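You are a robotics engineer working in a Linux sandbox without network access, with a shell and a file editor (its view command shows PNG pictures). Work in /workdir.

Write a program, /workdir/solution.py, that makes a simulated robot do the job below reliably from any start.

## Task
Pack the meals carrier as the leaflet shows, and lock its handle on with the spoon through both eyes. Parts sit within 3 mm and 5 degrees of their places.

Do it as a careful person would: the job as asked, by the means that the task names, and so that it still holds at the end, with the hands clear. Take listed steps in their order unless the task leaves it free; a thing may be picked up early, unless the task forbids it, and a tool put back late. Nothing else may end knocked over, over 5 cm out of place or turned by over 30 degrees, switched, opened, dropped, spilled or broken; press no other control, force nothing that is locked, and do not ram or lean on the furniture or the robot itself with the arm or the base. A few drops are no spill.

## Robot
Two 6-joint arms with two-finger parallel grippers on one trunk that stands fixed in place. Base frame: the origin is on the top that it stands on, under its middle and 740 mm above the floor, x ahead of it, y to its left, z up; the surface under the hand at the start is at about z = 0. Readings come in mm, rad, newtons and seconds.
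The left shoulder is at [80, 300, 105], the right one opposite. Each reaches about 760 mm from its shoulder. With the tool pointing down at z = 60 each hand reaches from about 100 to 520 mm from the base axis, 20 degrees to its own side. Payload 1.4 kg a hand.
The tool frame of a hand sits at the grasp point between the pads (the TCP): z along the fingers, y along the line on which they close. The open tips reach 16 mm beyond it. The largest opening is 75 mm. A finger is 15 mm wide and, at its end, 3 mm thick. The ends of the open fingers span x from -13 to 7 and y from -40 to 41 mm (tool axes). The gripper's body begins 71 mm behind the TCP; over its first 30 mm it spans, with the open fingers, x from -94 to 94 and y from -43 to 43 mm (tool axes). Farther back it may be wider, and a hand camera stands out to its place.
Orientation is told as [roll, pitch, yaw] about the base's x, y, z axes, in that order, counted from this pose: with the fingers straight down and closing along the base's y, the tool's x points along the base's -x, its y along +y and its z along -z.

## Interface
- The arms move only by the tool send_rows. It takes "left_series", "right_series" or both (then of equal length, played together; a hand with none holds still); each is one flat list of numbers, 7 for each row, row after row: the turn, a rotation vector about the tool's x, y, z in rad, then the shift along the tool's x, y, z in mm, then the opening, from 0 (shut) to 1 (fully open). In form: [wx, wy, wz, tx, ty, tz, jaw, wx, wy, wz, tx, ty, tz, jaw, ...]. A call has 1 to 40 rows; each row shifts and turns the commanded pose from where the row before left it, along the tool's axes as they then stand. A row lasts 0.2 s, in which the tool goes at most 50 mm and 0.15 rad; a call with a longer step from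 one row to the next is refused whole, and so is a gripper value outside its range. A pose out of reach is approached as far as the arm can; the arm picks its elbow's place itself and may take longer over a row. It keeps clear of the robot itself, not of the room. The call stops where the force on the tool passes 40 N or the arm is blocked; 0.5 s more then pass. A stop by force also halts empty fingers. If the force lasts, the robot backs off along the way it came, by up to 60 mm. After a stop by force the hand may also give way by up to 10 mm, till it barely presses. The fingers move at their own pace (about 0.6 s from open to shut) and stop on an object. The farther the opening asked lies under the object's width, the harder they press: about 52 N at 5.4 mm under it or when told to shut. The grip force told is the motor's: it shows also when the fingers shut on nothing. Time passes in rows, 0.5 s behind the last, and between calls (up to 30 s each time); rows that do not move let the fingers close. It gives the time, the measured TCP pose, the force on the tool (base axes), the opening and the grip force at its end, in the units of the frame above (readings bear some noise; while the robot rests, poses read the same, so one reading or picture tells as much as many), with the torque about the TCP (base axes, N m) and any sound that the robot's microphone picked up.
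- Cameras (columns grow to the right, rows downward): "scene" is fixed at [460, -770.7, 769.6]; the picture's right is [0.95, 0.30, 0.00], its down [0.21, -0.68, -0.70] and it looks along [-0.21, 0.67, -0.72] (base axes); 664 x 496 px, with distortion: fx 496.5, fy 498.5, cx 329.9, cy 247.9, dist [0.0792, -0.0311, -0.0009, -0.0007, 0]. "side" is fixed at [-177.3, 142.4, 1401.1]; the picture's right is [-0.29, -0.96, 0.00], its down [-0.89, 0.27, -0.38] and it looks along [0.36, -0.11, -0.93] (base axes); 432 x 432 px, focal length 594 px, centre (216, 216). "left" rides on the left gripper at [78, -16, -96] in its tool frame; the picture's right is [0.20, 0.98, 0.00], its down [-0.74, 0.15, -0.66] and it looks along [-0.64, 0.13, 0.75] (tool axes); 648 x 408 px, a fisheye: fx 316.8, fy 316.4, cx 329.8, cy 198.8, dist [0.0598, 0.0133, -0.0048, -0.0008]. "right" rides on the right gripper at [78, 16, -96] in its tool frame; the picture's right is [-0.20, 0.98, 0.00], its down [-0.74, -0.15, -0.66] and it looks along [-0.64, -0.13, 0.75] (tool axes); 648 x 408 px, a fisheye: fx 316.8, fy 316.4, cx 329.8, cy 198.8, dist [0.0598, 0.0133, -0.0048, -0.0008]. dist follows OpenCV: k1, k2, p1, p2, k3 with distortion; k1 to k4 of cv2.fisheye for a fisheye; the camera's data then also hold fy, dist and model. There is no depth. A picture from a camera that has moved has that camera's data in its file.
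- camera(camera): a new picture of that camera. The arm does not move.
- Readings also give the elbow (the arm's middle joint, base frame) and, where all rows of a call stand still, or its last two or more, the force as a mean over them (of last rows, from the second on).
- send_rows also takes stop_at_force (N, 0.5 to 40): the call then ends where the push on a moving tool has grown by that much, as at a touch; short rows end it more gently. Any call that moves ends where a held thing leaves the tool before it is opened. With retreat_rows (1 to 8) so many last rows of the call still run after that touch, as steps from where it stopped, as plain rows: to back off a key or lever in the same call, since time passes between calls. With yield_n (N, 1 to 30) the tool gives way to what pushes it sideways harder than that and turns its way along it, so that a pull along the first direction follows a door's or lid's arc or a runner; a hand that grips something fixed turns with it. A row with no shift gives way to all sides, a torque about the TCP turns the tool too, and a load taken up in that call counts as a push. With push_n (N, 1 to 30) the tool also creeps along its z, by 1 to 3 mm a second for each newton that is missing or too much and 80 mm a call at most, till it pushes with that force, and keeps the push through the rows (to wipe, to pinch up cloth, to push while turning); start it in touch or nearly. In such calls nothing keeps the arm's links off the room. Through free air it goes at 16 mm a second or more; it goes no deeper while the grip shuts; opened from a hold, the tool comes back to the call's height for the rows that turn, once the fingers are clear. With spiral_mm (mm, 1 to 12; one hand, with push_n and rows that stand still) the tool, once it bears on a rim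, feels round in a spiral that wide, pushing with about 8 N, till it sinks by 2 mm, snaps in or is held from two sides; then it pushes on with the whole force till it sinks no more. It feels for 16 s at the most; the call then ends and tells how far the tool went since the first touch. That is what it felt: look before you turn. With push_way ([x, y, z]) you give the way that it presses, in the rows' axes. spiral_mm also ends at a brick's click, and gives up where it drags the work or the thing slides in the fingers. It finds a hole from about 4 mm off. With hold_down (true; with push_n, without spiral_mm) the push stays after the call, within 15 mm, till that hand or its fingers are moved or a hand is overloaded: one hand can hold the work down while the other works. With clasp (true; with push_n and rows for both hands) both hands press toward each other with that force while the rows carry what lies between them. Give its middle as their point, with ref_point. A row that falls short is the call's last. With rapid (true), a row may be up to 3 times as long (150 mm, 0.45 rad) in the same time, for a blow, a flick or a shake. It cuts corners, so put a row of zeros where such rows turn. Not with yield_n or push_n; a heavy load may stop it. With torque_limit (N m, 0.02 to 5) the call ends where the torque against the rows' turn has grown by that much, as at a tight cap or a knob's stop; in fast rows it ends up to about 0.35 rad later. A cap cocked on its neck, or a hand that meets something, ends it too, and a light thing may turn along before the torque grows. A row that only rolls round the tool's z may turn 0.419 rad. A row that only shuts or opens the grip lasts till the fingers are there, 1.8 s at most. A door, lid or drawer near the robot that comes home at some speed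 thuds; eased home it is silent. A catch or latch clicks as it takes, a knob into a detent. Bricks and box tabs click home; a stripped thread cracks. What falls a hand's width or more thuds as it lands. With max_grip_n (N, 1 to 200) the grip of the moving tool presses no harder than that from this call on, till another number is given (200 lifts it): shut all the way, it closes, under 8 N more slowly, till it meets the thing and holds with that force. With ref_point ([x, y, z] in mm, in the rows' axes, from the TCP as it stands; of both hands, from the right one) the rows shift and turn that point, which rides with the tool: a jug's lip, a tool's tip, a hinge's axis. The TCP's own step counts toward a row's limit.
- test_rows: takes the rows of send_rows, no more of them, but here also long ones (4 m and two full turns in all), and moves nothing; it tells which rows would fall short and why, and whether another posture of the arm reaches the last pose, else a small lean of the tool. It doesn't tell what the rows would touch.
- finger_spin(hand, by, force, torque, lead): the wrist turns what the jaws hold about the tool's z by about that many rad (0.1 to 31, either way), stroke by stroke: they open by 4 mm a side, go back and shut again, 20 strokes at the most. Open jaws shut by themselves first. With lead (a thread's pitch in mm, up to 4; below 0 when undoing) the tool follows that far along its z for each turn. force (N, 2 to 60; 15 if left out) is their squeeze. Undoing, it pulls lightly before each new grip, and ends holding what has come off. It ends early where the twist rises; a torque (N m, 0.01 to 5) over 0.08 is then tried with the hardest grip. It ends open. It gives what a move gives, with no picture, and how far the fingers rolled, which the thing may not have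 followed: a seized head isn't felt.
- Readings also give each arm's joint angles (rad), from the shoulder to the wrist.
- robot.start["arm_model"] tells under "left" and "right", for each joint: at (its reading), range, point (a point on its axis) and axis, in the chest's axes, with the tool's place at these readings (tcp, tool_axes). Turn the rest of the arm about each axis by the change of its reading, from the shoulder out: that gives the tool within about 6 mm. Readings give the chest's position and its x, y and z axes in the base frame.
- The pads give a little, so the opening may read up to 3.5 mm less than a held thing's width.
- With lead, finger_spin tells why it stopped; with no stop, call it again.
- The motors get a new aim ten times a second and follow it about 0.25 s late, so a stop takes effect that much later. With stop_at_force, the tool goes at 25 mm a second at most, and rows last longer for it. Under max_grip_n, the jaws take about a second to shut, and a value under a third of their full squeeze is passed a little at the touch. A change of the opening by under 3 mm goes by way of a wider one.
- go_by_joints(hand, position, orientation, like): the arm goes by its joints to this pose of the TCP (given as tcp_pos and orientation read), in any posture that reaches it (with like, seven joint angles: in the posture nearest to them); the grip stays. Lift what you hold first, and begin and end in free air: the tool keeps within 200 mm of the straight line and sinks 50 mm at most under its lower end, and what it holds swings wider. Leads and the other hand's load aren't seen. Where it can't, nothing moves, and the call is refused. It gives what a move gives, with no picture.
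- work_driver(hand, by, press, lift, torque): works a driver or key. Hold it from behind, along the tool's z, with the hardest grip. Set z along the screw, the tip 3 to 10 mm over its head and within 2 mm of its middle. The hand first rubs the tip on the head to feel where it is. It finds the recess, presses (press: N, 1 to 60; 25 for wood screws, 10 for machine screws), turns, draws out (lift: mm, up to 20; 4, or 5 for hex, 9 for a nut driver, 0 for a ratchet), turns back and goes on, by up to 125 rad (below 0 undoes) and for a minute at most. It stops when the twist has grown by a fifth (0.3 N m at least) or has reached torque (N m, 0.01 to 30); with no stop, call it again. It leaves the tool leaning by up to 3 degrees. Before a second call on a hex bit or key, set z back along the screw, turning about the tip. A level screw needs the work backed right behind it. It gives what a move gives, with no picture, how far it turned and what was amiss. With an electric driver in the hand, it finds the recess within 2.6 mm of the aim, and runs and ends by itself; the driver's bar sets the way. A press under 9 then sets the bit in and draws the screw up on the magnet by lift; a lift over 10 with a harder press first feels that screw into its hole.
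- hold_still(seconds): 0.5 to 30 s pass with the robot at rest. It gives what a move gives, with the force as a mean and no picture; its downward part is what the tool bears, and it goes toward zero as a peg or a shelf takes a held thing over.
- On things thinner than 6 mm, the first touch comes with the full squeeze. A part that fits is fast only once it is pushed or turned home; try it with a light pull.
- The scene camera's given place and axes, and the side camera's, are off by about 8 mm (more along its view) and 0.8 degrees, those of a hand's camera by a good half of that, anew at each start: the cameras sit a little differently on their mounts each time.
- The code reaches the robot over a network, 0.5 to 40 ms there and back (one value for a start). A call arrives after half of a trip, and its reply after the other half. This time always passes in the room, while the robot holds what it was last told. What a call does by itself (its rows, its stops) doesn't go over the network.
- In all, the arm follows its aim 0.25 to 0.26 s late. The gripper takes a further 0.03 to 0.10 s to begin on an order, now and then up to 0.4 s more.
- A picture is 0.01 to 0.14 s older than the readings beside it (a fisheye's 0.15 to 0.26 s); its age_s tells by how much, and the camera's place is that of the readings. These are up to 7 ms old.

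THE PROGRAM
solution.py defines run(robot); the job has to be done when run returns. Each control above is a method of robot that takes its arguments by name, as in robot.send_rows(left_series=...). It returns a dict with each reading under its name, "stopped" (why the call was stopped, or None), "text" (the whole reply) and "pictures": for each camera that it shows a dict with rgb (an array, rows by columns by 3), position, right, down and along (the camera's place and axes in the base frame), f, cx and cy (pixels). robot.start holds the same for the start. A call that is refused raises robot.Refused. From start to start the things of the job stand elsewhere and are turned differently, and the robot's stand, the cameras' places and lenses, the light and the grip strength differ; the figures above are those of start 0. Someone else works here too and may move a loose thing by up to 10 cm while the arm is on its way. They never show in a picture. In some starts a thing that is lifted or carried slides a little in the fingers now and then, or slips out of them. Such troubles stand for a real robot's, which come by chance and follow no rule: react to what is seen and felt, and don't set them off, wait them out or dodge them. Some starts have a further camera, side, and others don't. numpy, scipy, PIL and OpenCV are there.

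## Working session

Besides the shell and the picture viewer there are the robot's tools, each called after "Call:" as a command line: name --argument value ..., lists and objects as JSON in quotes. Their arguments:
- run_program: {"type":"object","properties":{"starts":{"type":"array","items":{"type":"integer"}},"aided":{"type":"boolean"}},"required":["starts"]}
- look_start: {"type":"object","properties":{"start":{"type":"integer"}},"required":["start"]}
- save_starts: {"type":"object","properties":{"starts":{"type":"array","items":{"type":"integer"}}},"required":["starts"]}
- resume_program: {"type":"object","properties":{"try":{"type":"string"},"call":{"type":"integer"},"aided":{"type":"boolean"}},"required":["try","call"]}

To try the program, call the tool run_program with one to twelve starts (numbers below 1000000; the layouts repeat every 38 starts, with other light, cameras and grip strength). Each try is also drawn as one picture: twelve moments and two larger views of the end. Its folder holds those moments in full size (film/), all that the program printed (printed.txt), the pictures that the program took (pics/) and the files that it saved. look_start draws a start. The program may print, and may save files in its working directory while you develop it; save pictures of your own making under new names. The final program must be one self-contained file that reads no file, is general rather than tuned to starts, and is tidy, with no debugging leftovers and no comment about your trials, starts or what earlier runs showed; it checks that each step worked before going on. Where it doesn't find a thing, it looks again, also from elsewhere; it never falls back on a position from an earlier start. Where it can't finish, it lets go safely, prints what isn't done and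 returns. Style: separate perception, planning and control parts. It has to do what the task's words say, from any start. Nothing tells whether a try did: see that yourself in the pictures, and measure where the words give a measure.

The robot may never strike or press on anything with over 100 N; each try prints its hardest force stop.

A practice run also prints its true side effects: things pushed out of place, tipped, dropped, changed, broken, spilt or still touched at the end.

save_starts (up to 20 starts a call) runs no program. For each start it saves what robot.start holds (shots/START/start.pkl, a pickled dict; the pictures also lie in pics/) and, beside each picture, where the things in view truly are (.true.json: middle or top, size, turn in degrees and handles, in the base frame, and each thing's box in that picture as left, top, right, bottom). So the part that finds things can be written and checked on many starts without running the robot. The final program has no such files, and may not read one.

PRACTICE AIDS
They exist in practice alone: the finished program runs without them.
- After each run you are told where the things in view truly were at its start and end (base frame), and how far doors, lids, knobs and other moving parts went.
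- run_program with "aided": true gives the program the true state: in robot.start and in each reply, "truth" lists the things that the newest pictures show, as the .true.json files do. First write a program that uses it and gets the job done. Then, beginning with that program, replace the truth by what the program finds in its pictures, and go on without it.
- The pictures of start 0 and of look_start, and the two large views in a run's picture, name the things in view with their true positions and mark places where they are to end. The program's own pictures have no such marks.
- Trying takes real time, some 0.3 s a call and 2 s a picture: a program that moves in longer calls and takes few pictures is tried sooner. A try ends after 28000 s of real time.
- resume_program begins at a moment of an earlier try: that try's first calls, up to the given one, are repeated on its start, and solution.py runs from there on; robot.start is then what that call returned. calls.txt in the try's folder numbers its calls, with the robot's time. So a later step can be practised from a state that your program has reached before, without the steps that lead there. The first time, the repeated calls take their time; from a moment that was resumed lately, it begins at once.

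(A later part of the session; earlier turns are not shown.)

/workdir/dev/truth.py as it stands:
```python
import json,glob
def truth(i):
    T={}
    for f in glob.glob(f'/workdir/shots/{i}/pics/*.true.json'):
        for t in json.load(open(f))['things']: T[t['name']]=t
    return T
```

```bash
cd /workdir && cat src/40_belief.py src/42_sight.py
```

```text
# =============================================================================
# Perception: one Kalman filter over the arms' errors, the cameras and the parts
# =============================================================================

LINK_MASSES = ((0.15, (0, 0, 0)), (1.47, (0, 0, 130)), (0.98, (-54, 0, 121)),
               (0.47, (0, 0, 60)), (0.40, (0, 0, 36)), (0.70, (0, 0, 80)))
# A joint is off its reading by an offset, by flex and play under its load, and by slack that comes and goes.
ERROR_MEAN = 1e-3 * np.array([[0] * 6, [0, 0.45, 0.45, 3, 3, 3], [0, 0, 0, 1.8, 1.8, 0], [0] * 6]).ravel()
SLACK = 1e-3 * np.array([2, 2.2, 2.2, 4, 4, 4])
ERROR_SPREAD = np.r_[1e-3 * np.array([6, 6, 12, 45, 45, 45, 0, 0.5, 0.5, 3, 3, 0, 0, 1, 1, 1.5, 1.5, 0]), SLACK]
MOUNT_SPREAD = (2.7, 2.7, 4.8, 0.005, 0.005, 0.005)
LEVEL = 0.09  # the tilt up to which a part counts as upright

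# The bounds of free travel, and by how much more an arm may be off while it is not gauged.
Room = namedtuple("Room", "right left far slop")
UNSEEN_ROOM = Room(right=-430, left=430, far=550, slop=20)


def on_table(shift_spread, turn_spread=0.0):
    """The spread of something that can only slide and turn on its support."""
    return shift_spread, shift_spread, 0.0, 0.0, 0.0, turn_spread


def error_terms(hand, q):
    """The matrix that turns an arm's error parameters into joint angles."""
    links, twists, torque = link_poses(hand, q), joint_twists(hand, q), np.zeros(6)
    for k, (mass, centre) in enumerate(LINK_MASSES):
        weight = -9.81 * mass * UP
        torque[:k + 1] += (np.r_[weight, np.cross(apply(links[k], centre), weight)] @ twists)[:k + 1] / 1000
    return np.hstack([np.eye(6), np.diag(torque), np.diag(np.tanh(torque / 0.05)), np.eye(6)])


class Belief:
    """A tree of uncertain poses with their joint covariance. The root, None, is the table."""

    def __init__(self, readings):
        self.parent, self.local, self.slot = {}, {}, {}
        self.covariance = np.zeros((0, 0))
        self.errors = {hand: ERROR_MEAN.copy() for hand in HANDS}
        self.joints = {hand: q for hand, (q, _) in readings.items()}
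        self.gap, self.terms = {}, {}
        self.room = UNSEEN_ROOM
        self.tried = []  # hands and postures at which the step under way has been tried
        for hand in HANDS:
            self.parent.update({hand + " base": None, hand: hand + " base", hand + " camera": hand})
            self.local.update({hand + " base": pose(), hand + " camera": camera_mount(hand)})
        self.doubt_all()
        self.track(readings)

    def doubt_all(self):
        """Keep the estimates, but trust them no more than before the first picture."""
        for name in self.things:
            self._reset(name, on_table(5, 0.03 if SHAPES[name].symmetry else 0))
        for hand in HANDS:
            base = hand + " base"
            self._reset(base, (3, 3, 3, 0.005, 0.005, 0.005))
            self._reset(hand, ERROR_SPREAD)
            self._reset(hand + " camera", MOUNT_SPREAD)
            # An arm is zeroed in the middle of its work space: there the offsets hardly displace the tool.
            middle = np.array([400, 300 * SIDE[hand], 110.0])
            twists = joint_twists(hand, solve_joints(hand, pose(FINGERS_DOWN, middle)))
            rows = np.zeros((6, len(self.covariance)))
            rows[:, self.slot[base]] = adjoint(pose(p=middle))
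            rows[:3, self.slot[hand][:6]] = -(adjoint(pose(p=-middle)) @ twists)[:3]
            self._substitute(self.slot[base], rows)

    def _reset(self, name, spread):
        if name not in self.slot:
            self.slot[name] = len(self.covariance) + np.arange(len(spread))
            self.covariance = np.pad(self.covariance, (0, len(spread)))
        self.covariance[self.slot[name]] = self.covariance[:, self.slot[name]] = 0
        self.loosen(name, spread)

    def _substitute(self, slot, rows):
        change = np.eye(len(self.covariance))
        change[slot] = rows
        self.covariance = change @ self.covariance @ change.T

    def put(self, name, local, spread, parent=None):
        """Forget what was known of a thing and believe it here, in its parent's axes."""
        self.parent[name], self.local[name] = parent, local
        self._reset(name, spread)

    def forget(self, name):
        """Count a thing as missing; its last pose on the table stays as a hint."""
        if name in self.things:
            self.local[name] = self.pose(name)
            del self.parent[name]

    def loosen(self, name, spread, axes=None):
        """Admit that a thing may have moved; the spread is told in its own axes, or in others given in them."""
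        noise = np.diag(np.square(spread))
        if axes is not None:
            noise = adjoint(axes) @ noise @ adjoint(axes).T
        self.covariance[np.ix_(self.slot[name], self.slot[name])] += noise

    def attach(self, name, parent):
        """From now on the thing moves with another parent."""
        self.local[name], rows = self.relation(parent, name)
        self.parent[name] = parent
        self._substitute(self.slot[name], rows)

    def stand(self, name, height):
        """Take it that a thing stands upright at this height in its parent's axes."""
        T, H = self.relation(self.parent[name], name)
        information = np.diag([0, 0, 1e2, 1e6, 1e6, 0])
        self.absorb(H, information, information @ log_pose(inverse(T) @ upright(T, height)), 0)

    def track(self, readings):
        """Take new joint and jaw readings; motion renews the joints' slack."""
        for hand, (q, gap) in readings.items():
            moved = np.abs(q - self.joints[hand])
            kept, slack = np.exp(-moved / 0.15 - moved.max() / 0.6), self.slot[hand][-6:]
            self.errors[hand][-6:] *= kept
            self.covariance[slack] *= kept[:, None]
            self.covariance[:, slack] *= kept
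            self.covariance[slack, slack] += (1 - kept**2) * SLACK**2
            self.joints[hand], self.gap[hand], self.terms[hand] = q, gap, error_terms(hand, q)

    def open_room(self):
        """The work place reaches an arm's length to each side of the parts as first found, and wherever one gets to."""
        ys = np.array([self.pose(name)[1, 3] for name in PARTS if name in self.things])
        sides = [self.room.right, self.room.left, ys.min() - 80, ys.max() + 80]
        if self.room == UNSEEN_ROOM:
            sides += [ys.mean() - 615, ys.mean() + 540]
        self.room = Room(right=min(sides), left=max(sides), far=740, slop=0)

    def imagine(self, **joints):
        """A copy to plan with, in which the named arms have other postures."""
        other = copy.copy(self)
        other.parent, other.local, other.gap = dict(self.parent), dict(self.local), dict(self.gap)
        other.joints = {**self.joints, **joints}
        return other

    def with_thing(self, name, local, parent=None):
        """A copy to plan with, in which a thing is elsewhere."""
        other = self.imagine()
        other.parent[name], other.local[name] = parent, local
        return other

    @property
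    def readings(self):
        return {hand: (self.joints[hand], self.gap[hand]) for hand in HANDS}

    @property
    def things(self):
        return [name for name in SHAPES if self.parent.get(name, name) in (None, *self.parent)]

    @property
    def missing(self):
        return [name for name in SHAPES if name not in self.parent]

    @property
    def askew(self):
        """The parts, but for the spoon, that lean, lie or stand on something else."""
        return [name for name in PARTS[:-1] if self.parent.get(name, name) is None
                and (tilt_of(self.local[name]) > LEVEL or self.local[name][2, 3] > 6)]

    def held_by(self, hand):
        return next((name for name in self.things if self.parent[name] == hand), None)

    def bias(self, hand):
        return self.terms[hand] @ self.errors[hand]

    def links(self, hand, q):
        """True poses of the links and the tool when the joints read q."""
        return [self.local[hand + " base"] @ T for T in link_poses(hand, q + self.bias(hand))]

    def joints_for(self, hand, tool):
        """The joint readings at which the tool truly has this pose, or None."""
        q = solve_joints(hand, inverse(self.local[hand + " base"]) @ tool)
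        return None if q is None else q - self.bias(hand)

    def pose(self, name):
        if name is None:
            return pose()
        if name in HANDS:
            return self.links(name, self.joints[name])[-1]
        return self.pose(self.parent[name]) @ self.local[name]

    def _jacobian(self, name):
        J = np.zeros((6, len(self.covariance)))
        while name is not None:
            if name in HANDS:
                twists = joint_twists(name, self.joints[name] + self.bias(name))
                J[:, self.slot[name]] = adjoint(self.local[name + " base"]) @ twists @ self.terms[name]
            else:
                J[:, self.slot[name]] = adjoint(self.pose(name))
            name = self.parent[name]
        return J

    def relation(self, viewer, name):
        """A thing's pose in the viewer's axes, and how the state's errors twist it in its own."""
        T = self.pose(name)
        return inverse(self.pose(viewer)) @ T, adjoint(inverse(T)) @ (self._jacobian(name) - self._jacobian(viewer))

    def absorb(self, H, information, pull, noise):
        """Update by evidence about the twist H x, given in information form."""
        cross = self.covariance @ H.T
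        gain = cross @ np.linalg.inv(np.eye(6) + information @ (H @ cross + noise))
        step = gain @ pull
        self.covariance -= gain @ information @ cross.T
        self.covariance = (self.covariance + self.covariance.T) / 2
        for name, slot in self.slot.items():
            if name in HANDS:
                self.errors[name] += step[slot]
            else:
                self.local[name] = self.local[name] @ exp_twist(step[slot])


# =============================================================================
# Perception: what a hand camera's picture adds to the belief
# =============================================================================

View = namedtuple("View", "hand picture readings")
GOOD_SUPPORT, LEAST_POINTS = 0.5, 24
FALLEN = 0.35  # the tilt from which on more edges are needed to know a thing
RNG = np.random.default_rng(0)


def in_view(belief, hand, picture, points, but=()):
    """Which points, given in a hand camera's axes, its picture shows; the things named hide none."""
    camera = belief.pose(hand + " camera")
    world, eye = apply(camera, points), camera[:3, 3]
    shown = picture.contains(picture.project(points)) & (points[:, 2] > 10) & ~MAST.hides(world, eye)
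    for arm in HANDS:
        links = belief.links(arm, belief.joints[arm])
        to_tool = inverse(links[-1])
        shown &= ~gripper_hides(apply(to_tool, world), apply(to_tool, eye), belief.gap[arm])
        shown &= ~balls_hide(link_balls(links), world, eye)
        if arm != hand:
            shown &= ~balls_hide(palm_balls(arm, links[-1]), world, eye)
    for name in belief.things:
        if name not in but:
            to_thing = inverse(belief.pose(name))
            shown[shown] = ~SHAPES[name].hides(apply(to_thing, world[shown]), apply(to_thing, eye))
    return shown


def visible_edges(belief, hand, picture, name, seen_pose):
    shape, eye = SHAPES[name], inverse(seen_pose)[:3, 3]
    points, tangents = shape.points, shape.tangents
    if tilt_of(belief.pose(hand + " camera") @ seen_pose) > FALLEN:
        points, tangents, offsets = np.hsplit(shape.fallen, (3, 6))
        points = rod_outline(points, tangents, offsets, eye)
    shown = in_view(belief, hand, picture, apply(seen_pose, points), [name]) & ~shape.hides(points, eye)
    return points[shown], tangents[shown]


def fit_noise(name):
    """How far a fit may be off, however sharp it looks. The thin spoon tells next to nothing of its roll."""
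    roll = adjoint(shift(z=(SPOON_BOTTOM + SPOON_TOP) / 2))[:, 3] * (0.1 if name == "spoon" else 0)
    return np.diag(np.square([0.15, 0.15, 0.2, 0.002, 0.002, 0.001])) + np.outer(roll, roll)


def match(belief, view, name):
    """Fit a thing to a picture within the belief's spread."""
    expected, H = belief.relation(view.hand + " camera", name)
    fit = Fit(view.picture, expected, H @ belief.covariance @ H.T + fit_noise(name),
              lambda seen_pose: visible_edges(belief, view.hand, view.picture, name, seen_pose), RNG)
    return fit, H


def admit_disturbance(belief, name, size=1.0):
    """Allow for a slide along the pads, a shift in the frame or a nudge on the table."""
    turn = 0.1 if SHAPES[name].symmetry else 0
    if belief.parent[name] in HANDS:
        slide = [1, 0.25, 1, 0.005, 0.07, 0.005] if name == "spoon" else [3, 0.7, 3, 0.015, 0.07, 0.015]
        belief.loosen(name, size * np.array(slide), inverse(belief.local[name]))
    elif belief.parent[name] == "frame" or name in belief.askew:
        belief.loosen(name, size * np.array([4, 1, 0, 0, 0, 0.01] if name == "spoon" else [4, 4, 4, 0.07, 0.07, turn]))
    else:
        belief.loosen(name, size * np.array(on_table(6, turn)))


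def foresee_droop(belief, hold, looks):
    """Pinched at one end, the spoon slowly tips from its first hold. Expect it to go on at that rate."""
    so_far, bowl = -rotvec((inverse(hold) @ belief.local["spoon"])[:3, :3])[1], shift(SPOON_BOWL, 0, SPOON_TOP)
    step = np.clip((so_far + 0.008) / (looks + 3), 0, 0.012)
    belief.local["spoon"] = belief.local["spoon"] @ bowl @ pose(rot_y(-step)) @ inverse(bowl)


def explain(belief, views, name, disturbance):
    """Fit a thing to views in turn, allowing for a disturbance: the mean support, the fits and the new belief."""
    trial, fits = copy.deepcopy(belief), []
    admit_disturbance(trial, name, disturbance)
    for view in views:
        fit, H = match(trial, view, name)
        fit.dev = (trial.imagine(), view, name, fit, disturbance)  # DEV
        if len(fit.points) >= LEAST_POINTS:
            fits.append(fit)
            end_on = name == "spoon" and belief.parent[name] == view.hand  # weak fits mislead there
            if fit.support > GOOD_SUPPORT + 0.25 * end_on:
                trial.absorb(H, fit.information, fit.pull, fit_noise(name))
    counts = [len(fit.points) for fit in fits]
    return np.dot([fit.support for fit in fits], counts) / max(1, sum(counts)), fits, trial


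def observe(belief, views, name, loose=True):
    """Update the belief by views of one moment: True if the thing is seen, False if missing, None if unclear."""
    def best_order(size):
        explanations = (explain(belief, order, name, size) for order in itertools.permutations(views))
        return max(explanations, key=lambda entry: entry[0])

    support, fits, after = best_order(0) if belief.parent[name] in HANDS else explain(belief, views, name, 0)
    for size, enough in ((1.0, 0.88 if belief.parent[name] in HANDS else 0.75), (2.5, 0.66)):
        if loose and fits and support < enough:
            wider = best_order(size)
            chance_gain = max(0.08 if belief.parent[name] else 0.14, 12 / sum(len(fit.points) for fit in fits))
            if wider[0] > max(support + chance_gain, GOOD_SUPPORT + 0.1):
                support, fits, after = wider
    [DEV.fit(*fit.dev) for fit in fits]  # DEV
    if any(fit.support > GOOD_SUPPORT for fit in fits):
        vars(belief).update(vars(after))
        return True
    plain = min(65, 0.35 * len(SHAPES[name].points))
    return False if any(len(fit.points) > plain and np.linalg.norm(fit.expected[:3, 3]) < 500 for fit in fits) else None


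def observe_fingers(belief, view):
    """The wide open fingers show how the camera sits on its hand."""
    if view.readings[view.hand][1] < FULL_GAP - 1:
        return
    expected, H = belief.relation(view.hand + " camera", view.hand)
    noise = np.diag(np.square([0.4, 0.2, 0.4, 0.002, 0.002, 0.002]))
    fit = Fit(view.picture, expected, H @ belief.covariance @ H.T + noise, lambda _: finger_edges(), RNG)
    if fit.support > 0.7:
        belief.absorb(H, fit.information, fit.pull, noise)
```

```bash
cd /workdir && cat src/10_geometry.py && sed -n 1,140p src/20_models.py
```

```text
"""Packs the meals carrier as its leaflet shows, and locks the handle on with the spoon.

The leaflet's order, into the frame: rice, dal, curry, the empty tin, the pickle cup in its middle,
the lid, the handle, and the spoon through both eyes.

Perception  Edge models of the parts are fitted to the hand cameras' pictures. One Kalman filter holds
            the parts' poses together with the errors of the soft arms and of the cameras' mounts.
Planning    Chooses where the frame stands, the hand and the grasp for each part, free paths, and the
            places from which the idle hand watches the working one.
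Control     Goes into tight places in short, checked steps, and only when the pictures show that it is
            in line. After a setback it backs out, looks again and goes on from what it sees.
"""

import contextlib
import copy
import functools
import itertools
from collections import namedtuple

import cv2
import numpy as np
from scipy.spatial import ConvexHull
from scipy.spatial.distance import cdist
from scipy.spatial.transform import Rotation

# =============================================================================
# Geometry and kinematics (mm, rad; poses are 4 x 4, twists are shift then turn)
# =============================================================================

HANDS = ("left", "right")
SIDE = {"left": 1, "right": -1}
OTHER = {"left": "right", "right": "left"}
UP = np.array([0.0, 0.0, 1.0])
FINGERS_DOWN = np.diag([-1.0, 1.0, -1.0])
JOINT_LOW = np.array([-2.583, -1.536, 0.035, -1.536, 0.035, -2.059])
JOINT_HIGH = np.array([3.019, 2.059, 3.054, 1.536, 3.107, 2.059])
FULL_GAP = 75.0


def rot(vector):
    return cv2.Rodrigues(np.asarray(vector, float))[0]


def rotvec(R):
    return cv2.Rodrigues(np.ascontiguousarray(R, float))[0].ravel()


def rot_x(a):
    c, s = np.cos(a), np.sin(a)
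    return np.array([[1, 0, 0], [0, c, -s], [0, s, c]])


def rot_y(a):
    c, s = np.cos(a), np.sin(a)
    return np.array([[c, 0, s], [0, 1, 0], [-s, 0, c]])


def rot_z(a):
    c, s = np.cos(a), np.sin(a)
    return np.array([[c, -s, 0], [s, c, 0], [0, 0, 1]])


def pose(R=None, p=(0, 0, 0)):
    T = np.eye(4)
    if R is not None:
        T[:3, :3] = R
    T[:3, 3] = p
    return T


def shift(x=0.0, y=0.0, z=0.0):
    return pose(p=(x, y, z))


def inverse(T):
    return pose(T[:3, :3].T, -T[:3, :3].T @ T[:3, 3])


def apply(T, points):
    return np.asarray(points, float) @ T[:3, :3].T + T[:3, 3]


def unit(v):
    return v / np.maximum(np.linalg.norm(v, axis=-1, keepdims=True), 1e-12)


def wrap(angle, period=2 * np.pi):
    return (angle + period / 2) % period - period / 2


def yaw_of(T):
    return np.arctan2(T[1, 0], T[0, 0])


def tilt_of(T):
    return np.arccos(np.clip(T[2, 2], -1, 1))


def upright(T, height):
    return pose(rot_z(yaw_of(T)), (*T[:2, 3], height))


def skew(v):
    return np.array([[0, -v[2], v[1]], [v[2], 0, -v[0]], [-v[1], v[0], 0]])


def screw_matrix(turn):
    angle, K = max(np.linalg.norm(turn), 1e-4), skew(turn)
    return np.eye(3) + (1 - np.cos(angle)) / angle**2 * K + (angle - np.sin(angle)) / angle**3 * K @ K


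def exp_twist(twist):
    return pose(rot(twist[3:]), screw_matrix(twist[3:]) @ twist[:3])


def log_pose(T):
    turn = rotvec(T[:3, :3])
    return np.r_[np.linalg.solve(screw_matrix(turn), T[:3, 3]), turn]


def adjoint(T):
    A = np.zeros((6, 6))
    A[:3, :3] = A[3:, 3:] = T[:3, :3]
    A[:3, 3:] = skew(T[:3, 3]) @ T[:3, :3]
    return A


def gap_between(A, B):
    """Distance and angle between two poses."""
    cosine = (np.sum(A[:3, :3] * B[:3, :3]) - 1) / 2
    return np.linalg.norm(A[:3, 3] - B[:3, 3]), np.arccos(np.clip(cosine, -1, 1))


def blend(A, B, t):
    R = A[:3, :3] @ rot(t * rotvec(A[:3, :3].T @ B[:3, :3]))
    return pose(R, A[:3, 3] + t * (B[:3, 3] - A[:3, 3]))


def straight(A, B, step, turn=0.1):
    """Poses along the straight way from A (left out) to B."""
    distance, angle = gap_between(A, B)
    count = max(1, int(np.ceil(max(distance / step, angle / turn))))
    return [blend(A, B, k / count) for k in range(1, count + 1)]


def arm_base(hand):
    return np.array([60.0, 300.0 * SIDE[hand], 105.0])


def link_poses(hand, q):
    """Poses of the six links and of the tool."""
    s = SIDE[hand]
    steps = (
        pose(rot_z(-s * q[0]), arm_base(hand)),
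        pose(rot_y(q[1]), (20, 0, 0)),
        pose(rot_y(q[2]), (0, 0, 264)),
        pose(rot_y(q[3]), (-60, 0, 245)),
        pose(rot_x(-s * (q[4] - np.pi / 2)), (0, 0, 74)),
        pose(rot_z(-s * q[5])),
        shift(44, 0, 166.3),
    )
    return list(itertools.accumulate(steps, np.matmul))


def tool_pose(hand, q):
    return link_poses(hand, q)[-1]


def joint_twists(hand, q):
    """Base-frame twist of the tool for a unit turn of each joint (6 x 6)."""
    s, links = SIDE[hand], link_poses(hand, q)
    columns = zip(links, (2, 1, 1, 1, 0, 2), (-s, 1, 1, 1, -s, -s))
    axes = np.array([T[:3, k] * sign for T, k, sign in columns])
    origins = np.array([T[:3, 3] for T in links[:6]])
    return np.hstack([np.cross(origins, axes), axes]).T


def solve_joints(hand, T):
    """Elbow-up joint angles of a tool pose, limits unchecked; None beyond the arm's length."""
    s = SIDE[hand]
    wrist = apply(T, (-44, 0, -166.3)) - arm_base(hand)
    swing = np.arctan2(wrist[1], wrist[0])
    R = rot_z(-swing) @ T[:3, :3]
    lean = -np.arcsin(np.clip(R[1, 2], -1, 1))
    pitch = np.arctan2(R[0, 2], R[2, 2]) % (2 * np.pi)
    roll = yaw_of(rot_x(-lean) @ rot_y(-pitch) @ R)
    out = np.hypot(wrist[0], wrist[1]) - 20 - 74 * np.sin(pitch)
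    up = wrist[2] - 74 * np.cos(pitch)
    upper, fore = 264.0, np.hypot(60, 245)
    cosine = (out**2 + up**2 - upper**2 - fore**2) / (2 * upper * fore)
    if abs(cosine) > 0.99:
        return None
    bend = np.arccos(cosine)
    shoulder = np.arctan2(out, up) - np.arctan2(fore * np.sin(bend), upper + fore * cosine)
    elbow = bend + np.arctan2(60, 245)
    return np.array([-s * swing, shoulder, elbow, pitch - shoulder - elbow, np.pi / 2 - s * lean, -s * roll])


def joint_margin(q):
    """How far a posture is from a joint's limit, a stretched elbow or a wrist right over the shoulder."""
    if q is None:
        return -1.0
    upper, fore, hand = np.cumsum(q[1:4])
    wrist_out = 20 + 264 * np.sin(upper) + 245 * np.sin(fore) - 60 * np.cos(fore) + 74 * np.sin(hand)
    return min((q - JOINT_LOW).min(), (JOINT_HIGH - q).min(), (q[2] - 0.45) / 2, (wrist_out - 40) / 300)
# =============================================================================
# Models: the shapes of the parts and of the robot
# =============================================================================

SKIN = 0.2  # solids hide this much less than they fill, so that their own edges stay in view


class Hull:
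    """A convex solid."""

    def __init__(self, corners):
        planes = np.unique(ConvexHull(corners).equations.round(6), axis=0)
        self.normals, self.offsets = planes[:, :3].T, planes[:, 3]

    def distance(self, points):
        return (points @ self.normals + self.offsets).max(-1)

    def hides(self, points, eye):
        rate = (eye - points) @ self.normals + 1e-9
        t = -(points @ self.normals + self.offsets + SKIN) / rate
        return np.where(rate < 0, t, 0).max(1, initial=0) < np.where(rate > 0, t, 1).min(1, initial=1)


class Box(Hull):
    def __init__(self, xs, ys, zs):
        corners = np.array(list(itertools.product(xs, ys, zs)), float)
        super().__init__(corners)
        self.middle, self.half = corners.mean(0), np.ptp(corners, axis=0) / 2

    def distance(self, points):
        excess = np.abs(points - self.middle) - self.half
        return np.linalg.norm(np.maximum(excess, 0), axis=-1) + np.minimum(excess.max(-1), 0)


class Tube:
    """An upright tube, or a full cylinder if it has no bore."""

    def __init__(self, radius, bottom, top, bore=-np.inf):
        self.radius, self.bottom, self.top, self.bore = radius, bottom, top, bore

    def distance(self, points):
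        r, z = np.hypot(points[..., 0], points[..., 1]), points[..., 2]
        a, b = np.maximum(r - self.radius, self.bore - r), np.maximum(z - self.top, self.bottom - z)
        return np.hypot(np.maximum(a, 0), np.maximum(b, 0)) + np.minimum(np.maximum(a, b), 0)

    def hides(self, points, eye):
        ray = eye - points + 1e-9
        ends = (np.array([self.bottom + SKIN, self.top - SKIN]) - points[:, 2:]) / ray[:, 2:]
        first, last = np.clip(np.sort(ends, axis=1), 0, 1).T
        nearest = np.clip(-(points * ray)[:, :2].sum(1) / (ray * ray)[:, :2].sum(1), first, last)
        r = [np.linalg.norm((points + t[:, None] * ray)[:, :2], axis=1) for t in (nearest, first, last)]
        return (first < last) & (r[0] < self.radius - SKIN) & (np.maximum(r[1], r[2]) > self.bore + SKIN)


class Shape:
    """A rigid thing: edge points with tangents, the solids that fill it, and its footprint's radius."""

    def __init__(self, edges, solids, radius, symmetry=0.0, fallen=()):
        edges = np.vstack(edges)
        self.points, self.tangents = edges[:, :3], edges[:, 3:]
        self.fallen = np.vstack([rods(edges, [0]), *fallen])  # all that tells it from other things when it lies
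        self.solids, self.radius = solids, radius
        self.symmetry = symmetry  # the least turn that leaves it looking the same; 0 if round

    def distance(self, points):
        return np.min([solid.distance(points) for solid in self.solids], axis=0)

    def hides(self, points, eye):
        return np.any([solid.hides(points, eye) for solid in self.solids], axis=0)

    def footprint(self, T):
        """Middle and radius of a circle on the table that covers the thing in this pose."""
        lean = T[:2, 2] * self.points[:, 2].max() / 2
        return (*(T[:2, 3] + lean), self.radius + np.linalg.norm(lean))


def ellipse(x, a, b, z, angles):
    c, s = np.cos(angles), np.sin(angles)
    return np.c_[x + a * c, b * s, z + 0 * c, unit(np.c_[-a * s, b * c, 0 * c])]


def circle(radius, z, count):
    return ellipse(0, radius, radius, z, np.arange(count) * 2 * np.pi / count)


def polyline(corners, counts):
    """So many edge points on each side; one count more than sides closes the line."""
    corners, sides = np.array(corners, float), []
    for a, b, count in zip(corners, np.roll(corners, -1, 0), counts):
        inset = min(0.3, 1.5 / np.linalg.norm(b - a))
        t = np.linspace(inset, 1 - inset, count)[:, None]
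        sides.append(np.c_[a + t * (b - a), np.tile(unit(b - a), (count, 1))])
    return np.vstack(sides)


def flat_polyline(corners, z, counts):
    return polyline([(x, y, z) for x, y in corners], counts)


def twice(edges):
    """The edges and their copy after half a turn."""
    return np.vstack([edges, edges * (-1, -1, 1, -1, -1, 1)])


def rods(edges, offsets):
    """Edges that are seen so far to the side of these lines, as the outline of something round is."""
    return np.vstack([np.c_[edges, np.full(len(edges), offset)] for offset in offsets])


def rod_outline(points, tangents, offsets, eye):
    return points + offsets * unit(np.cross(tangents, eye - points))


TIN_RADIUS, TIN_BORE, TIN_HEIGHT, TIN_FOOT = 52.0, 49.65, 47.0, 5.5
TIN_FLOOR, FOOD_LEVEL, PICKLE_LEVEL = 5.0, 25.0, 20.0
STRAP_INSIDE, STRAP_OUTSIDE, STRAP_TOP = 57.1, 60.1, 221.0
EYE_BOTTOM, EYE_TOP = 202.0, 208.0
SPOON_TIP, SPOON_BOWL, SPOON_BOTTOM, SPOON_TOP = -104.0, 83.0, 24.0, 26.4
SPOON_LYING = pose(rot_y(-0.021), (0, 0, -21.8))  # on the bare table; its own axes are those of its rest


def tin_shape(level):
    edges = [circle(TIN_RADIUS, TIN_HEIGHT, 72), circle(TIN_BORE, TIN_HEIGHT, 72), circle(TIN_RADIUS, TIN_FOOT, 36)]
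    return Shape(edges, [Tube(TIN_RADIUS, TIN_FOOT, TIN_HEIGHT, TIN_BORE), Tube(TIN_BORE, 0, level)], TIN_RADIUS)


def cup_shape():
    return Shape([circle(23.8, 27, 52), circle(22.9, 27, 52)],
                 [Tube(23.8, 19, 27, 22.9), Tube(22, 8, PICKLE_LEVEL), Tube(20, 0, 8)], 24,
                 fallen=[rods(circle(20, 0, 40), [0])])


def frame_shape():
    edges, solids = [circle(56, 9.5, 72), circle(50.6, 9.5, 48)], [Tube(56, 0, 9.5, 50.6), Tube(56, 0, 4)]
    strap = [(-10, 10), (-10, 213), (-5, STRAP_TOP), (5, STRAP_TOP), (10, 213), (10, 10)]
    eye = [(-6.2, EYE_BOTTOM), (6.2, EYE_BOTTOM), (6.2, EYE_TOP), (-6.2, EYE_TOP)]
    for x in (STRAP_INSIDE, STRAP_OUTSIDE):
        edges.append(twice(polyline([(x, y, z) for y, z in strap], (24, 3, 3, 3, 24))))
        edges.append(twice(polyline([(x, y, z) for y, z in eye], (4, 2, 4, 2))))
    for xs in ((STRAP_INSIDE, STRAP_OUTSIDE), (-STRAP_INSIDE, -STRAP_OUTSIDE)):
```

```bash
cd /workdir && cat dev/lib.py dev/drop.py dev/ed.py build.py; cat dev/tr; ls dev; ls runs | tail -30
```

```text
import glob,pickle,time,sys
for f in sorted(glob.glob('/workdir/src/*.py'))+['/workdir/dev/mont.py','/workdir/dev/truth.py','/workdir/dev/devtools.py']: exec(compile(open(f).read(),f,'exec'))
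np.set_printoptions(precision=2,suppress=True,linewidth=170)
def load_views(r,ks=range(12)):
    S=[pickle.load(open(r+'/s%03d.pkl'%k,'rb')) for k in ks]
    for s in S:
        if 'png' in s: s['pic']['rgb']=cv2.imdecode(s['png'],1)
    return [View(s['hand'],Picture(s['pic']),s['readings']) for s in S],S
def belief_of(s):
    b=Belief(s['readings']);b.__dict__.update(s['belief']);b.room=Room(*b.room);b.covariance=b.covariance.astype(float);return b
def ck(r,k):
    B=pickle.load(open(r+'/ck%d.pkl'%k,'rb'))[0];b=Belief({h:(HOME,75.) for h in HANDS});b.__dict__.update(B,room=Room(*B['room']));return b
def rundir(n,s): return glob.glob('/workdir/runs/%03d_start%d'%(n,s))[0]
def crop(r,k,name='frame',pt=(0,0,205),half=(100,70),z=4,over=False):
    (v,),(s,)=load_views(r,[k]);b=belief_of(s);c=v.picture.project(apply(b.relation(v.hand+' camera',name)[0],pt))
    if over: return cv2.resize(cv2.getRectSubPix(cv2.imread(r+'/v%03d.jpg'%k)[...,::-1].copy(),(4*half[0],4*half[1]),tuple(2*c+.5)),None,fx=z/2,fy=z/2)
    return cv2.resize(cv2.getRectSubPix(v.picture.rgb,(2*half[0],2*half[1]),tuple(np.rint(c))),None,fx=z,fy=z,interpolation=cv2.INTER_CUBIC)
def around(r,ks,pt,size=300,px=260,cols=5):
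    V,S=load_views(r,ks);b=belief_of(S[-1]);ims=[]
    for k,v in zip(ks,V):
        b.track(v.readings);P=apply(inverse(b.pose(v.hand+' camera')),[pt]);d=np.linalg.norm(P);c=v.picture.project(P)[0];w=int(317*size/d)
        if v.picture.contains(c) and P[0,2]>0:
            ims.append(cv2.putText(cv2.resize(cv2.getRectSubPix(v.picture.rgb,(w,w),tuple(c)),(px,px),interpolation=cv2.INTER_CUBIC),'%d%s %d'%(k,v.hand[0],d),(3,14),0,.5,(255,255,0)))
    ims+=[ims[0]*0]*(-len(ims)%cols);cv2.imwrite('/workdir/dev/a.png',np.vstack([np.hstack(ims[i:i+cols]) for i in range(0,len(ims),cols)])[...,::-1])
# practice only: open the fingers in mid-carry, to exercise the recovery
_send=Arm._send;_run2=run;DROP=[];DR=None
def send(s,aims):
    n=s.belief.held_by(s.hand)
    if n in DROP and len(aims)>=9:
        DROP.remove(n);k=int(DR.integers(2,len(aims)-4))
        def rows():
            for i,a in enumerate(aims[:k+3]):
                if i==k: s.opening=min(75.,s.belief.gap[s.hand]+14)
                yield a
        _send(s,rows());print('DROP',n,'t=%d'%DEV.t,'row %d/%d'%(k,len(aims)),s.belief.pose(n)[:3,3].round());s._start_over();raise Setback('dropped')
    _send(s,aims)
Arm._send=send
_found=DEV.found
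def found(c):
    _found(c);b=c.belief
    DEV.note('TRUE',[(t['name'][-9:],t['centre'],t['tilt']) for t in DEV.truth.values() if t.get('tilt',0)>4 and t['name'] in TRUE.values()],'ASKEW',[(n,ps(b.pose(n)),int(np.degrees(tilt_of(b.pose(n))))) for n in b.askew])
DEV.found=found
def run(robot):
    global DR
    DR=np.random.default_rng(int(robot.start['pictures']['left']['rgb'].sum()))
    DROP.extend(SETS[DR.integers(len(SETS))]);_run2(robot)
SETS=[('cup','handle','spoon'),('lid','handle','spoon'),('empty tin','cup','lid','handle'),('frame','handle','spoon')]
def sub(f,a,b):
    f='/workdir/'+f;s=open(f).read();assert a in s,(f,a);open(f,'w').write(s.replace(a,b))
def between(f,a,z,b):
    f='/workdir/'+f;s=open(f).read();i=s.index(a);j=s.index(z,i) if z else len(s);open(f,'w').write(s[:i]+b+s[j:])
import glob,sys,re
mode=sys.argv[1] if len(sys.argv)>1 else 'dev'
src=''.join(open(f).read().rstrip('\n')+'\n\n\n' for f in sorted(glob.glob('/workdir/src/*.py'))).rstrip('\n')+'\n'
if mode=='final':
    src=''.join(l for l in src.splitlines(True) if not l.rstrip().endswith('# DEV'))
else:
    src+='\n\n'+open('/workdir/dev/devtools.py').read()
    for f in sys.argv[2:]: src+='\n\n'+open(f).read()
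open('/workdir/solution.py','w').write(src)
print(mode,len(src.splitlines()),'lines')
#!/bin/bash
# tr run start from to [level 0: events, 1: +fits, 2: +steps]
f=/workdir/runs/$(printf %03d $1)_start$2/trace.txt
case ${5:-0} in 0) p='step \|   #\|guess';; 1) p='step \|guess';; *) p='^$';; esac
awk -v a=${3:-0} -v b=${4:-99999} '$1>=a && $1<=b' $f | grep -v "None {'stops so" | grep -v "$p" | sed 's/ trim .*//; s/  */ /g' | cut -c1-${W:-120}
a.png
aided.py
aided_maps.pkl
all.txt
askew107.pkl
askew132.pkl
askewtest.py
b.png
c.png
cam0.py
cams20.pkl
cams5.pkl
cuptest.py
d.png
devtools.py
dims.pkl
dims5.pkl
droop.py
drop.py
ed.py
exp.py
expl.py
fall_c1.pkl
fall_c2.pkl
fall_f2.pkl
fall_h1.pkl
falltest.py
findtest.py
kin.py
leaf.png
leafims.pkl
lib.py
lib0.py
mont.py
o1
o2
off1.py
off2.py
off2b.py
off3.py
off4.py
off_004_start5.pkl
off_006_start20.pkl
release.py
replay.py
righttest.py
scenes0.png
scenes12.png
scenes24.png
scenes36.png
seatstat.py
shapes0.py
sites.py
slips.py
spoonstat.py
src_v1
src_v10
src_v2
src_v3
src_v4
src_v5
src_v6
src_v7
src_v8
src_v9
survey_opt.py
t.py
t2.py
tr
truth.py
unused.py
025_start155
025_start156
025_start157
025_start159
025_start160
025_start67
026_start107
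026_start145
026_start153
026_start154
026_start161
026_start162
026_start163
026_start164
026_start165
026_start166
026_start167
026_start183
027_start107
027_start168
027_start169
027_start170
027_start171
027_start172
027_start173
027_start174
027_start175
027_start176
027_start177
027_start178
```

```bash
cd /workdir && cat dev/devtools.py; cat runs/027_start169/printed.txt | head -40; W=150 dev/tr 27 169 0 200 2 | grep -i "guess\|found" | grep -i "spoon\|rest\|found" | head -40
```

```text
import pickle,time
np.set_printoptions(precision=2,suppress=True,linewidth=170)
TRUE={'frame':'carrier frame','rice tin':'boiled rice tin','dal tin':'dal tin','curry tin':'chicken curry tin','empty tin':'empty tin','cup':'pickle cup','lid':'carrier lid','handle':'carrier handle','spoon':'locking spoon','rest':'spoon rest','leaflet':'leaflet'}
def true_pose(t): return pose(rot_z(np.radians(t['yaw'])),(*t['centre'][:2],0))
def true_belief(T):
    b=Belief({h:(HOME,75.) for h in HANDS})
    for n,k in TRUE.items():
        if k in T: b.put(n,true_pose(T[k]),on_table(1))
    if T: b.open_room()
    return b
import os,traceback,sys,builtins
def ps(T): return '[%.1f %.1f %.1f | %.1f %.1f y%.1f]'%(*T[:3,3],*np.degrees(T[:2,2]),np.degrees(yaw_of(T)))
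class DEV:
    truth={};n=0;t=0;log=[];quiet=False;save=False;calls=0;out=None;steps=[];fits=[];sites=[];gates=[];ck=0;moved={};keys=set()
    def note(*a):
        if DEV.out: builtins.print('%4.0f'%DEV.t,*a,file=DEV.out,flush=True)
        elif not DEV.quiet: builtins.print(*a)
    def site(tot,m,c): DEV.sites.append((tot,'tot %.1f %s %s'%(tot,' '.join('%s(%d,%d,%d)'%(n[:5],*T[:2,3],np.degrees(yaw_of(T))) for n,T in m),np.round(c,1))))
    def reply(arm,r):
        DEV.t=r['t'];DEV.log.append((r['t'],arm.hand,arm.aim.copy(),arm.belief.joints[arm.hand].copy(),r[arm.hand+'_force'],r[arm.hand+'_finger_gap'],arm.belief.held_by(arm.hand)))
        ex={k:v for k,v in r.items() if k not in DEV.keys and 'mean' not in k and 'allow a turn' not in k and 'so far' not in k}
        if ex or r['stopped']: print('REPLY t=%.1f'%r['t'],r['stopped'],ex)
    gl=[];lk=''
    def looks(n,t,f): DEV.lk=' t%.2f'%np.mean(t or [0])+(' f%.2f/%d'%(np.median(f),len(f)) if f else '')
    def guess(n,s,g,m):
        DEV.note('  guess',n,'s%.2f (%d,%d) m%.2f%s'%(s,*g[:2,3],m,DEV.lk));DEV.lk=''
    def found(c):
        b=c.belief;DEV.note('FOUND',' '.join('%s(%d,%d,%d)'%(n[:5],*b.pose(n)[:2,3],np.degrees(yaw_of(b.pose(n))))+('~%.0f'%np.hypot(*(b.pose(n)[:2,3]-DEV.truth[TRUE[n]]['centre'][:2])) if TRUE[n] in DEV.truth else '') for n in b.things),'missing',b.missing)
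    def step(arm,miss,way,turn,step,steer,count):
        DEV.steps.append((DEV.t,arm.hand,arm.belief.held_by(arm.hand),miss,way,turn.copy(),step,steer,count,arm.trim.copy(),arm.posture))
        DEV.note('      step',arm.hand[0],int(step),'S' if steer else 'P',way.round(1),'miss',miss.round(1),'turn %.0f'%(1e3*np.linalg.norm(turn)),'trim',arm.trim[:3].round(1))
    def gate(miss,a): DEV.gates.append((miss,a));DEV.note('  gate',miss.round(1),'%.0f'%(a*1e3))
    def errand(n,p):
        if DEV.sites: DEV.note('layout',min(DEV.sites)[1]);DEV.sites=[]
        DEV.note('ERRAND',n,'seat' if p is None else ps(p))
    def fit(b,v,n,f,dist):
        if DEV.quiet: return
        k=getattr(v.picture,'k',-1)
        if not f.count: DEV.note('   #%d %s %s nofit'%(k,v.hand[0],n));return
        d=log_pose(inverse(f.expected)@f.pose);T=b.pose(v.hand+' camera')@f.pose
        rel=ps(inverse(b.pose('frame'))@T) if n!='frame' and 'frame' in b.parent and np.linalg.norm((T-b.pose('frame'))[:2,3])<(200 if n=='spoon' else 105) else 'W'+ps(T)
        DEV.note('   #%d %s %-9s n%d sup %.2f z%.1f d %.1f/%.1f'%(k,v.hand[0],n,f.count,f.support,f.surprise,np.linalg.norm(d[:3]),np.degrees(np.linalg.norm(d[3:]))),rel,'DIST%.1f'%dist if dist else '')
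        DEV.fits.append((k,v.hand,n,b.parent[n],f.count,f.support,f.surprise,d,dist))
        if DEV.save:
            if not hasattr(v.picture,'im'): v.picture.im=cv2.resize(v.picture.rgb,None,fx=2,fy=2,interpolation=cv2.INTER_CUBIC)
            for p,h in zip(v.picture.project(apply(f.pose,f.dbg[0])),f.dbg[-1]): cv2.circle(v.picture.im,tuple(np.rint(p*2+.5).astype(int).tolist()),1,(255,255,0) if h>.5 else (255,0,255),-1)
            cv2.imwrite('v%03d.jpg'%k,v.picture.im[...,::-1],[1,80])
    def seated(p,n):
        t,f=DEV.truth.get(TRUE[n]),DEV.truth.get(TRUE['frame'])
        DEV.note('SEATED',n,'%.2f'%seat_error(p.belief,n),ps(p.belief.local[n]),*(('true',apply(inverse(true_pose(f)),t['centre']).round(1),t.get('tilt'),f['centre'],f['yaw']) if t else ()))
    def checkpoint(j):
        DEV.note('== ck%d call %d'%(DEV.ck,DEV.calls))
        B=dict(j.belief.__dict__,room=tuple(j.belief.room))
        pickle.dump((B,{h:{k:v for k,v in a.__dict__.items() if k not in('robot','belief')} for h,a in j.crew.arms.items()},{k:v for k,v in j.__dict__.items() if k not in('crew','belief')},DEV.calls,DEV.n,DEV.ck,DEV.truth,DEV.keys,RNG.bit_generator.state),open('ck%d.pkl'%DEV.ck,'wb'));DEV.ck+=1
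class Spy:
    def __init__(s,r): s.r=r;s.start=r.start;s.Refused=r.Refused
    def __getattr__(s,k):
        def f(**a):
            DEV.calls+=1;o=getattr(s.r,k)(**a)
            for t in o.get('truth') or []: DEV.truth[t['name']]=t
            if k=='camera': DEV.pic=o['pictures'][a['camera']]
            return o
        return f
_snap=Crew.snap
def snap(s,h):
    v=_snap(s,h);v.picture.k=DEV.n
    pickle.dump(dict(hand=h,pic={k:x for k,x in DEV.pic.items() if k!='rgb'},png=cv2.imencode('.jpg',DEV.pic['rgb'],[1,97])[1],readings=v.readings,belief=dict(s.belief.__dict__,room=tuple(s.belief.room),covariance=s.belief.covariance.astype(np.float32)),truth=DEV.truth,t=DEV.t,call=DEV.calls),open('s%03d.pkl'%DEV.n,'wb'));DEV.n+=1
    return v
Crew.snap=snap
def restore(robot,path):
    B,A,J,DEV.calls,DEV.n,DEV.ck,DEV.truth,DEV.keys,RNG.bit_generator.state=pickle.load(open(path,'rb'))
    robot.start=pickle.load(open('/workdir/shots/0/start.pkl','rb'));j=Job(robot);j.belief.__dict__.update(B,room=Room(*B['room']));j.__dict__.update(J)
    for h in HANDS: j.crew.arms[h].__dict__.update(A[h])
    return j
_run=run
def print(*a,**k):
    builtins.print(*a,**k)
    if DEV.out: DEV.note('!!',*a)
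def run(robot):
    DEV.keys=set(robot.start)|{'stopped','text','truth','pictures'};DEV.out=open('trace.txt','w');DEV.save=True
    for t in robot.start.get('truth') or []: DEV.truth[t['name']]=t
    t0=time.time()
    try: _run(Spy(robot))
    except Exception: print('EXC',[(f.name,f.lineno) for f in traceback.extract_tb(sys.exc_info()[2])],repr(sys.exc_info()[1]));DEV.note(traceback.format_exc())
    pickle.dump((DEV.log,DEV.steps,DEV.fits,DEV.gates),open('log.pkl','wb'));print('END t=%.0f real %.0f cpu %.0f pics %d calls %d'%(DEV.t,time.time()-t0,time.process_time(),DEV.n,DEV.calls))
Setback: the empty tin does not show where it should be
REPLY t=606.1 None {'heard': 'thud'}
DROP handle t=606 row 9/17 [357. 200. 249.]
Setback: dropped
Setback: no hand can bring the spoon to its place
Setback: no hand can bring the spoon to its place
Setback: no hand can bring the spoon to its place
Setback: no hand can bring the spoon to its place
Setback: no hand can bring the spoon to its place
Setback: no hand can bring the spoon to its place
Setback: no hand can bring the spoon to its place
Setback: no hand can bring the spoon to its place
Setback: no hand can bring the spoon to its place
Setback: no hand can bring the spoon to its place
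Not packed: spoon
END t=698 real 1328 cpu 141 pics 137 calls 566
 87 guess rest s0.39 (438,-30) m0.64
 87 guess rest s0.36 (435,-30) m0.63
 87 guess rest s0.30 (453,399) m0.00
 87 guess rest s0.29 (516,393) m0.13
 87 guess rest s0.28 (168,-612) m0.29
 87 guess rest s0.26 (573,393) m0.00
 87 guess spoon s0.46 (438,-36) m0.64
 87 guess spoon s0.38 (438,-33) m0.64
 87 guess spoon s0.33 (345,768) m0.00
 87 guess spoon s0.32 (60,-561) m0.00
 87 guess spoon s0.30 (204,753) m0.42
 87 guess spoon s0.30 (420,375) m0.00
 87 guess rest s0.41 (438,-30) m0.63
 87 guess rest s0.33 (438,-30) m0.64
 87 guess rest s0.30 (537,417) m0.13
 87 guess rest s0.29 (456,402) m0.10
 87 guess rest s0.28 (171,-603) m0.27
 87 guess rest s0.25 (162,-567) m0.00
 87 guess spoon s0.36 (453,-21) m0.61
 87 guess spoon s0.36 (447,-48) m0.59
 87 guess spoon s0.34 (51,-585) m0.40
 87 guess spoon s0.29 (48,-591) m0.39
 87 guess spoon s0.29 (48,-633) m0.34
 87 guess spoon s0.28 (51,-630) m0.00
 87 FOUND frame(306,157,52)~1 rice (211,337,0)~2 dal t(317,0,0)~1 curry(180,510,0)~3 empty(155,-86,0)~2 cup(439,227,0)~1 lid(565,561,0)~3 handl(377,38
```

```bash
cd /workdir && sed -n 140,282p src/20_models.py
```

```text
    for xs in ((STRAP_INSIDE, STRAP_OUTSIDE), (-STRAP_INSIDE, -STRAP_OUTSIDE)):
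        solids += [Box(xs, (-10, 10), (0, EYE_BOTTOM)), Box(xs, (-6.2, 6.2), (EYE_TOP, STRAP_TOP)),
                   Box(xs, (-10, -6.2), (0, 213)), Box(xs, (6.2, 10), (0, 213))]
    return Shape(edges, solids, 61, np.pi, [rods(circle(56, 0, 72), [0])])


def handle_shape():
    plate = [(10, -38), (10, -16), (70, -16), (70, 16), (10, 16), (10, 38), (-10, 38)]
    slot = [(55.45, -11.4), (61.6, -11.4), (61.6, 11.4), (55.45, 11.4)]
    edges = [twice(flat_polyline(plate, 3, (5, 14, 8, 14, 5, 4))), twice(flat_polyline(slot, 3, (2, 5, 2, 5)))]
    solids = [Box((-70, 70), (-16, 16), (0, 3)), Box((-10, 10), (-38, 38), (0, 3)), Box((-3, 3), (-35, 35), (48, 56)),
              Box((-2, 2), (31, 35), (0, 52)), Box((-2, 2), (-35, -31), (0, 52)),
              Hull([(x, y, 52 + z) for x, z in circle(8, 0, 8)[:, :2] for y in (-23, 23)])]
    fallen = [rods(twice(flat_polyline(plate, 0, (4, 10, 6, 10, 4, 3))), [0]),
              rods(twice(polyline([(0, 33, 5), (0, 33, 42)], [16])), (-2.6, 2.6)),
              rods(polyline([(0, -22, 52), (0, 22, 52)], [24]), (-7.9, 7.9))]
    return Shape(edges, solids, 72, np.pi, fallen)


def spoon_shape():
    shank = [(60, 4.5), (-94, 4.5), (SPOON_TIP, 1.8), (SPOON_TIP, -1.8), (-94, -4.5), (60, -4.5)]
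    zs = (SPOON_BOTTOM, SPOON_TOP)
    edges = [flat_polyline(shank, z, (24, 3, 2, 3, 24)) for z in zs]
    edges += [polyline([(SPOON_TIP, y, z) for z in zs], [2]) for y in (-1.8, 1.8)]
    edges.append(ellipse(SPOON_BOWL, 21, 14.5, 26.6, np.linspace(-2.75, 2.75, 52)))
    solids = [Hull([(x, y, z) for x, y in shank for z in zs]), Box((64, 102), (-13, 13), zs)]
    return Shape(edges, solids, 104, 2 * np.pi)


def rest_shape():
    top = flat_polyline([(47, -20), (57, -20), (57, 20), (47, 20)], SPOON_BOTTOM, (3, 8, 3, 8))
    base = flat_polyline([(60, -20), (60, 20), (-60, 20)], 5, (8, 24))
    solids = [Box((-60, 60), (-20, 20), (0, 5)), Box((47, 57), (-20, 20), (0, SPOON_BOTTOM)),
              Box((-57, -47), (-20, 20), (0, SPOON_BOTTOM))]
    return Shape([twice(top), twice(base)], solids, 64, np.pi)


def leaflet_shape():
    face = [(-210.4, -96, 5), (210.4, -96, 5), (210.4, 54, 266), (-210.4, 54, 266)]
    stand = [(x, y, 0) for x in (-210.4, 210.4) for y in (-96, 96)]
    return Shape([polyline(face, (50, 40, 50, 40))], [Hull(face + stand)], 232, 2 * np.pi)


SHAPES = {
    "frame": frame_shape(),
    "rice tin": tin_shape(FOOD_LEVEL),
    "dal tin": tin_shape(FOOD_LEVEL),
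    "curry tin": tin_shape(FOOD_LEVEL),
    "empty tin": tin_shape(TIN_FLOOR),
    "cup": cup_shape(),
    "lid": Shape([circle(53.4, 7.5, 80), circle(18, 24, 28)], [Tube(53.4, 4, 7.5), Tube(18, 0, 24)], 54),
    "handle": handle_shape(),
    "spoon": spoon_shape(),
    "rest": rest_shape(),
    "leaflet": leaflet_shape(),
}
TINS = ("rice tin", "dal tin", "curry tin", "empty tin")
PACKING_ORDER = TINS + ("cup", "lid", "handle", "spoon")
PARTS = ("frame",) + PACKING_ORDER
WEIGHT = {"frame": 2.4, "rice tin": 2.2, "dal tin": 2.2, "curry tin": 2.2, "empty tin": 0.7,
          "cup": 0.5, "lid": 0.8, "handle": 0.7, "spoon": 0.3}  # N

STIFFNESS = 1000.0 * np.array([80, 80, 80, 10, 10, 10])  # of the joints, N mm / rad
MAST = Shape([circle(48, 45, 8)], [Tube(54, 0, 140), Tube(34, 0, 1500)], 54)
ARM_FOOT = Shape([circle(36, 68, 8)], [Box((-36, 36), (-100, 100), (0, 68))], 107)

# A finger in tool axes, y counted from its pad.
FINGER_OUTLINE = [(8.24, 19.1, -46.15), (8.36, 9.76, -24.15), (8.04, 6.06, -14.15), (8.16, 4.29, -4.15),
                  (8.21, 1.41, 11.35), (7.6, -1.17, 11.35), (-2.66, -1.25, 11.35), (-16.61, -1.15, -4.15),
                  (-34.87, 0.16, -24.15), (-47.55, 1.0, -38.15)]
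# Its cross-sections: z, back and front x, thickness.
FINGER_SECTIONS = np.array([(-66, -90, 10, 25), (-50, -88, 10, 24), (-44, -62, 9, 20), (-36, -47, 9, 16),
                            (-22, -35, 9, 11), (-10, -24, 8, 7), (0, -15, 8, 5), (7, -12, 8, 4), (14, -9, 8, 4)])
FINGER = Hull([(x, y, z) for z, back, front, thick in FINGER_SECTIONS
               for x in (back - 1, front + 1.5) for y in (-2.5, thick + 1)])
RAIL = Box((-96, 8), (-48, 48), (-88, -66))


def finger_edges():
    edges = polyline(FINGER_OUTLINE, (8, 4, 4, 5, 3, 4, 6, 6, 4)) + (0, FULL_GAP / 2, 0, 0, 0, 0)
    edges = np.vstack([edges, edges * (1, -1, 1, 1, -1, 1)])
    return edges[:, :3], edges[:, 3:]


def gripper_hides(points, eye, gap):
    """Which points, in tool axes, the fingers and their rail hide from an eye."""
    hidden = RAIL.hides(points, eye)
    for mirror in ((1, 1, 1), (1, -1, 1)):
        hidden |= FINGER.hides(points * mirror - (0, gap / 2, 0), eye * mirror - (0, gap / 2, 0))
    return hidden


def sag(hand, q, name, local):
    """How far the soft joints give under a part that has this pose in the tool's axes."""
    centre, weight = apply(tool_pose(hand, q) @ local, (0, 0, 20)), -WEIGHT[name] * UP
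    return np.r_[weight, np.cross(centre, weight)] @ joint_twists(hand, q) / STIFFNESS


def camera_mount(hand):
    s = SIDE[hand]
    axes = [[0.2029 * s, 0.9792, 0], [-0.7386, 0.1531 * s, -0.6565], [-0.6428, 0.1332 * s, 0.7544]]
    return pose(rot(rotvec(np.transpose(axes))), (78.2, -16.2 * s, -96.7))


# Balls are rows of x, y, z and radius.
FINGER_BALLS = np.array([(x, thick / 2, z, thick / 2) for z, back, front, thick in FINGER_SECTIONS
                         for x in np.linspace(back + thick / 2, front - thick / 2, 4)])
LINK_BALLS = (
    np.array([(0, 0, -60, 50), (20, 0, 0, 50)]),
    np.array([(0, 0, z, 36) for z in (55, 100, 145, 190)] + [(0, 0, 230, 44), (0, 0, 264, 48)]),
    np.array([(-50, 0, 40, 46)] + [(-60, 0, z, 36) for z in (80, 120, 160, 200)] + [(-60, 0, 245, 44)]),
    np.array([(-50, 0, 25, 34), (-45, 0, 74, 36), (-80, 0, 74, 36)]),
    np.array([(0, 0, 0, 38), (0, 0, 35, 33), (0, 0, 60, 32)]),
)
RAIL_BALLS = np.array([(x, y, -78, 9) for x in np.linspace(-87, -7, 7) for y in np.linspace(-36, 36, 6)])
CAMERA_BALLS = np.array([(86, -18, -106, 22)] + [(x, -0.18 * (x + 15), -111, 8) for x in range(-10, 70, 12)])


def moved_balls(T, balls):
    return np.concatenate([apply(T, balls[:, :3]), balls[:, 3:]], axis=1)


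def finger_balls(tool, gaps):
    balls = np.vstack([FINGER_BALLS + (0, gap / 2, 0, 0) for gap in gaps])
    return moved_balls(tool, np.vstack([balls, balls * (1, -1, 1, 1)]))


def palm_balls(hand, tool):
    return moved_balls(tool, np.vstack([RAIL_BALLS, CAMERA_BALLS * (1, SIDE[hand], 1, 1)]))


def link_balls(links):
    return np.vstack([moved_balls(T, balls) for T, balls in zip(links, LINK_BALLS)])


def balls_hide(balls, points, eye):
    ray, centres = points - eye, balls[:, :3] - eye
    length = np.linalg.norm(ray, axis=1, keepdims=True)
    ahead = ray @ centres.T / length
    t = np.clip(ahead, 0, length)
    return ((centres**2).sum(1) - 2 * t * ahead + t**2 < balls[:, 3] ** 2).any(1)
```

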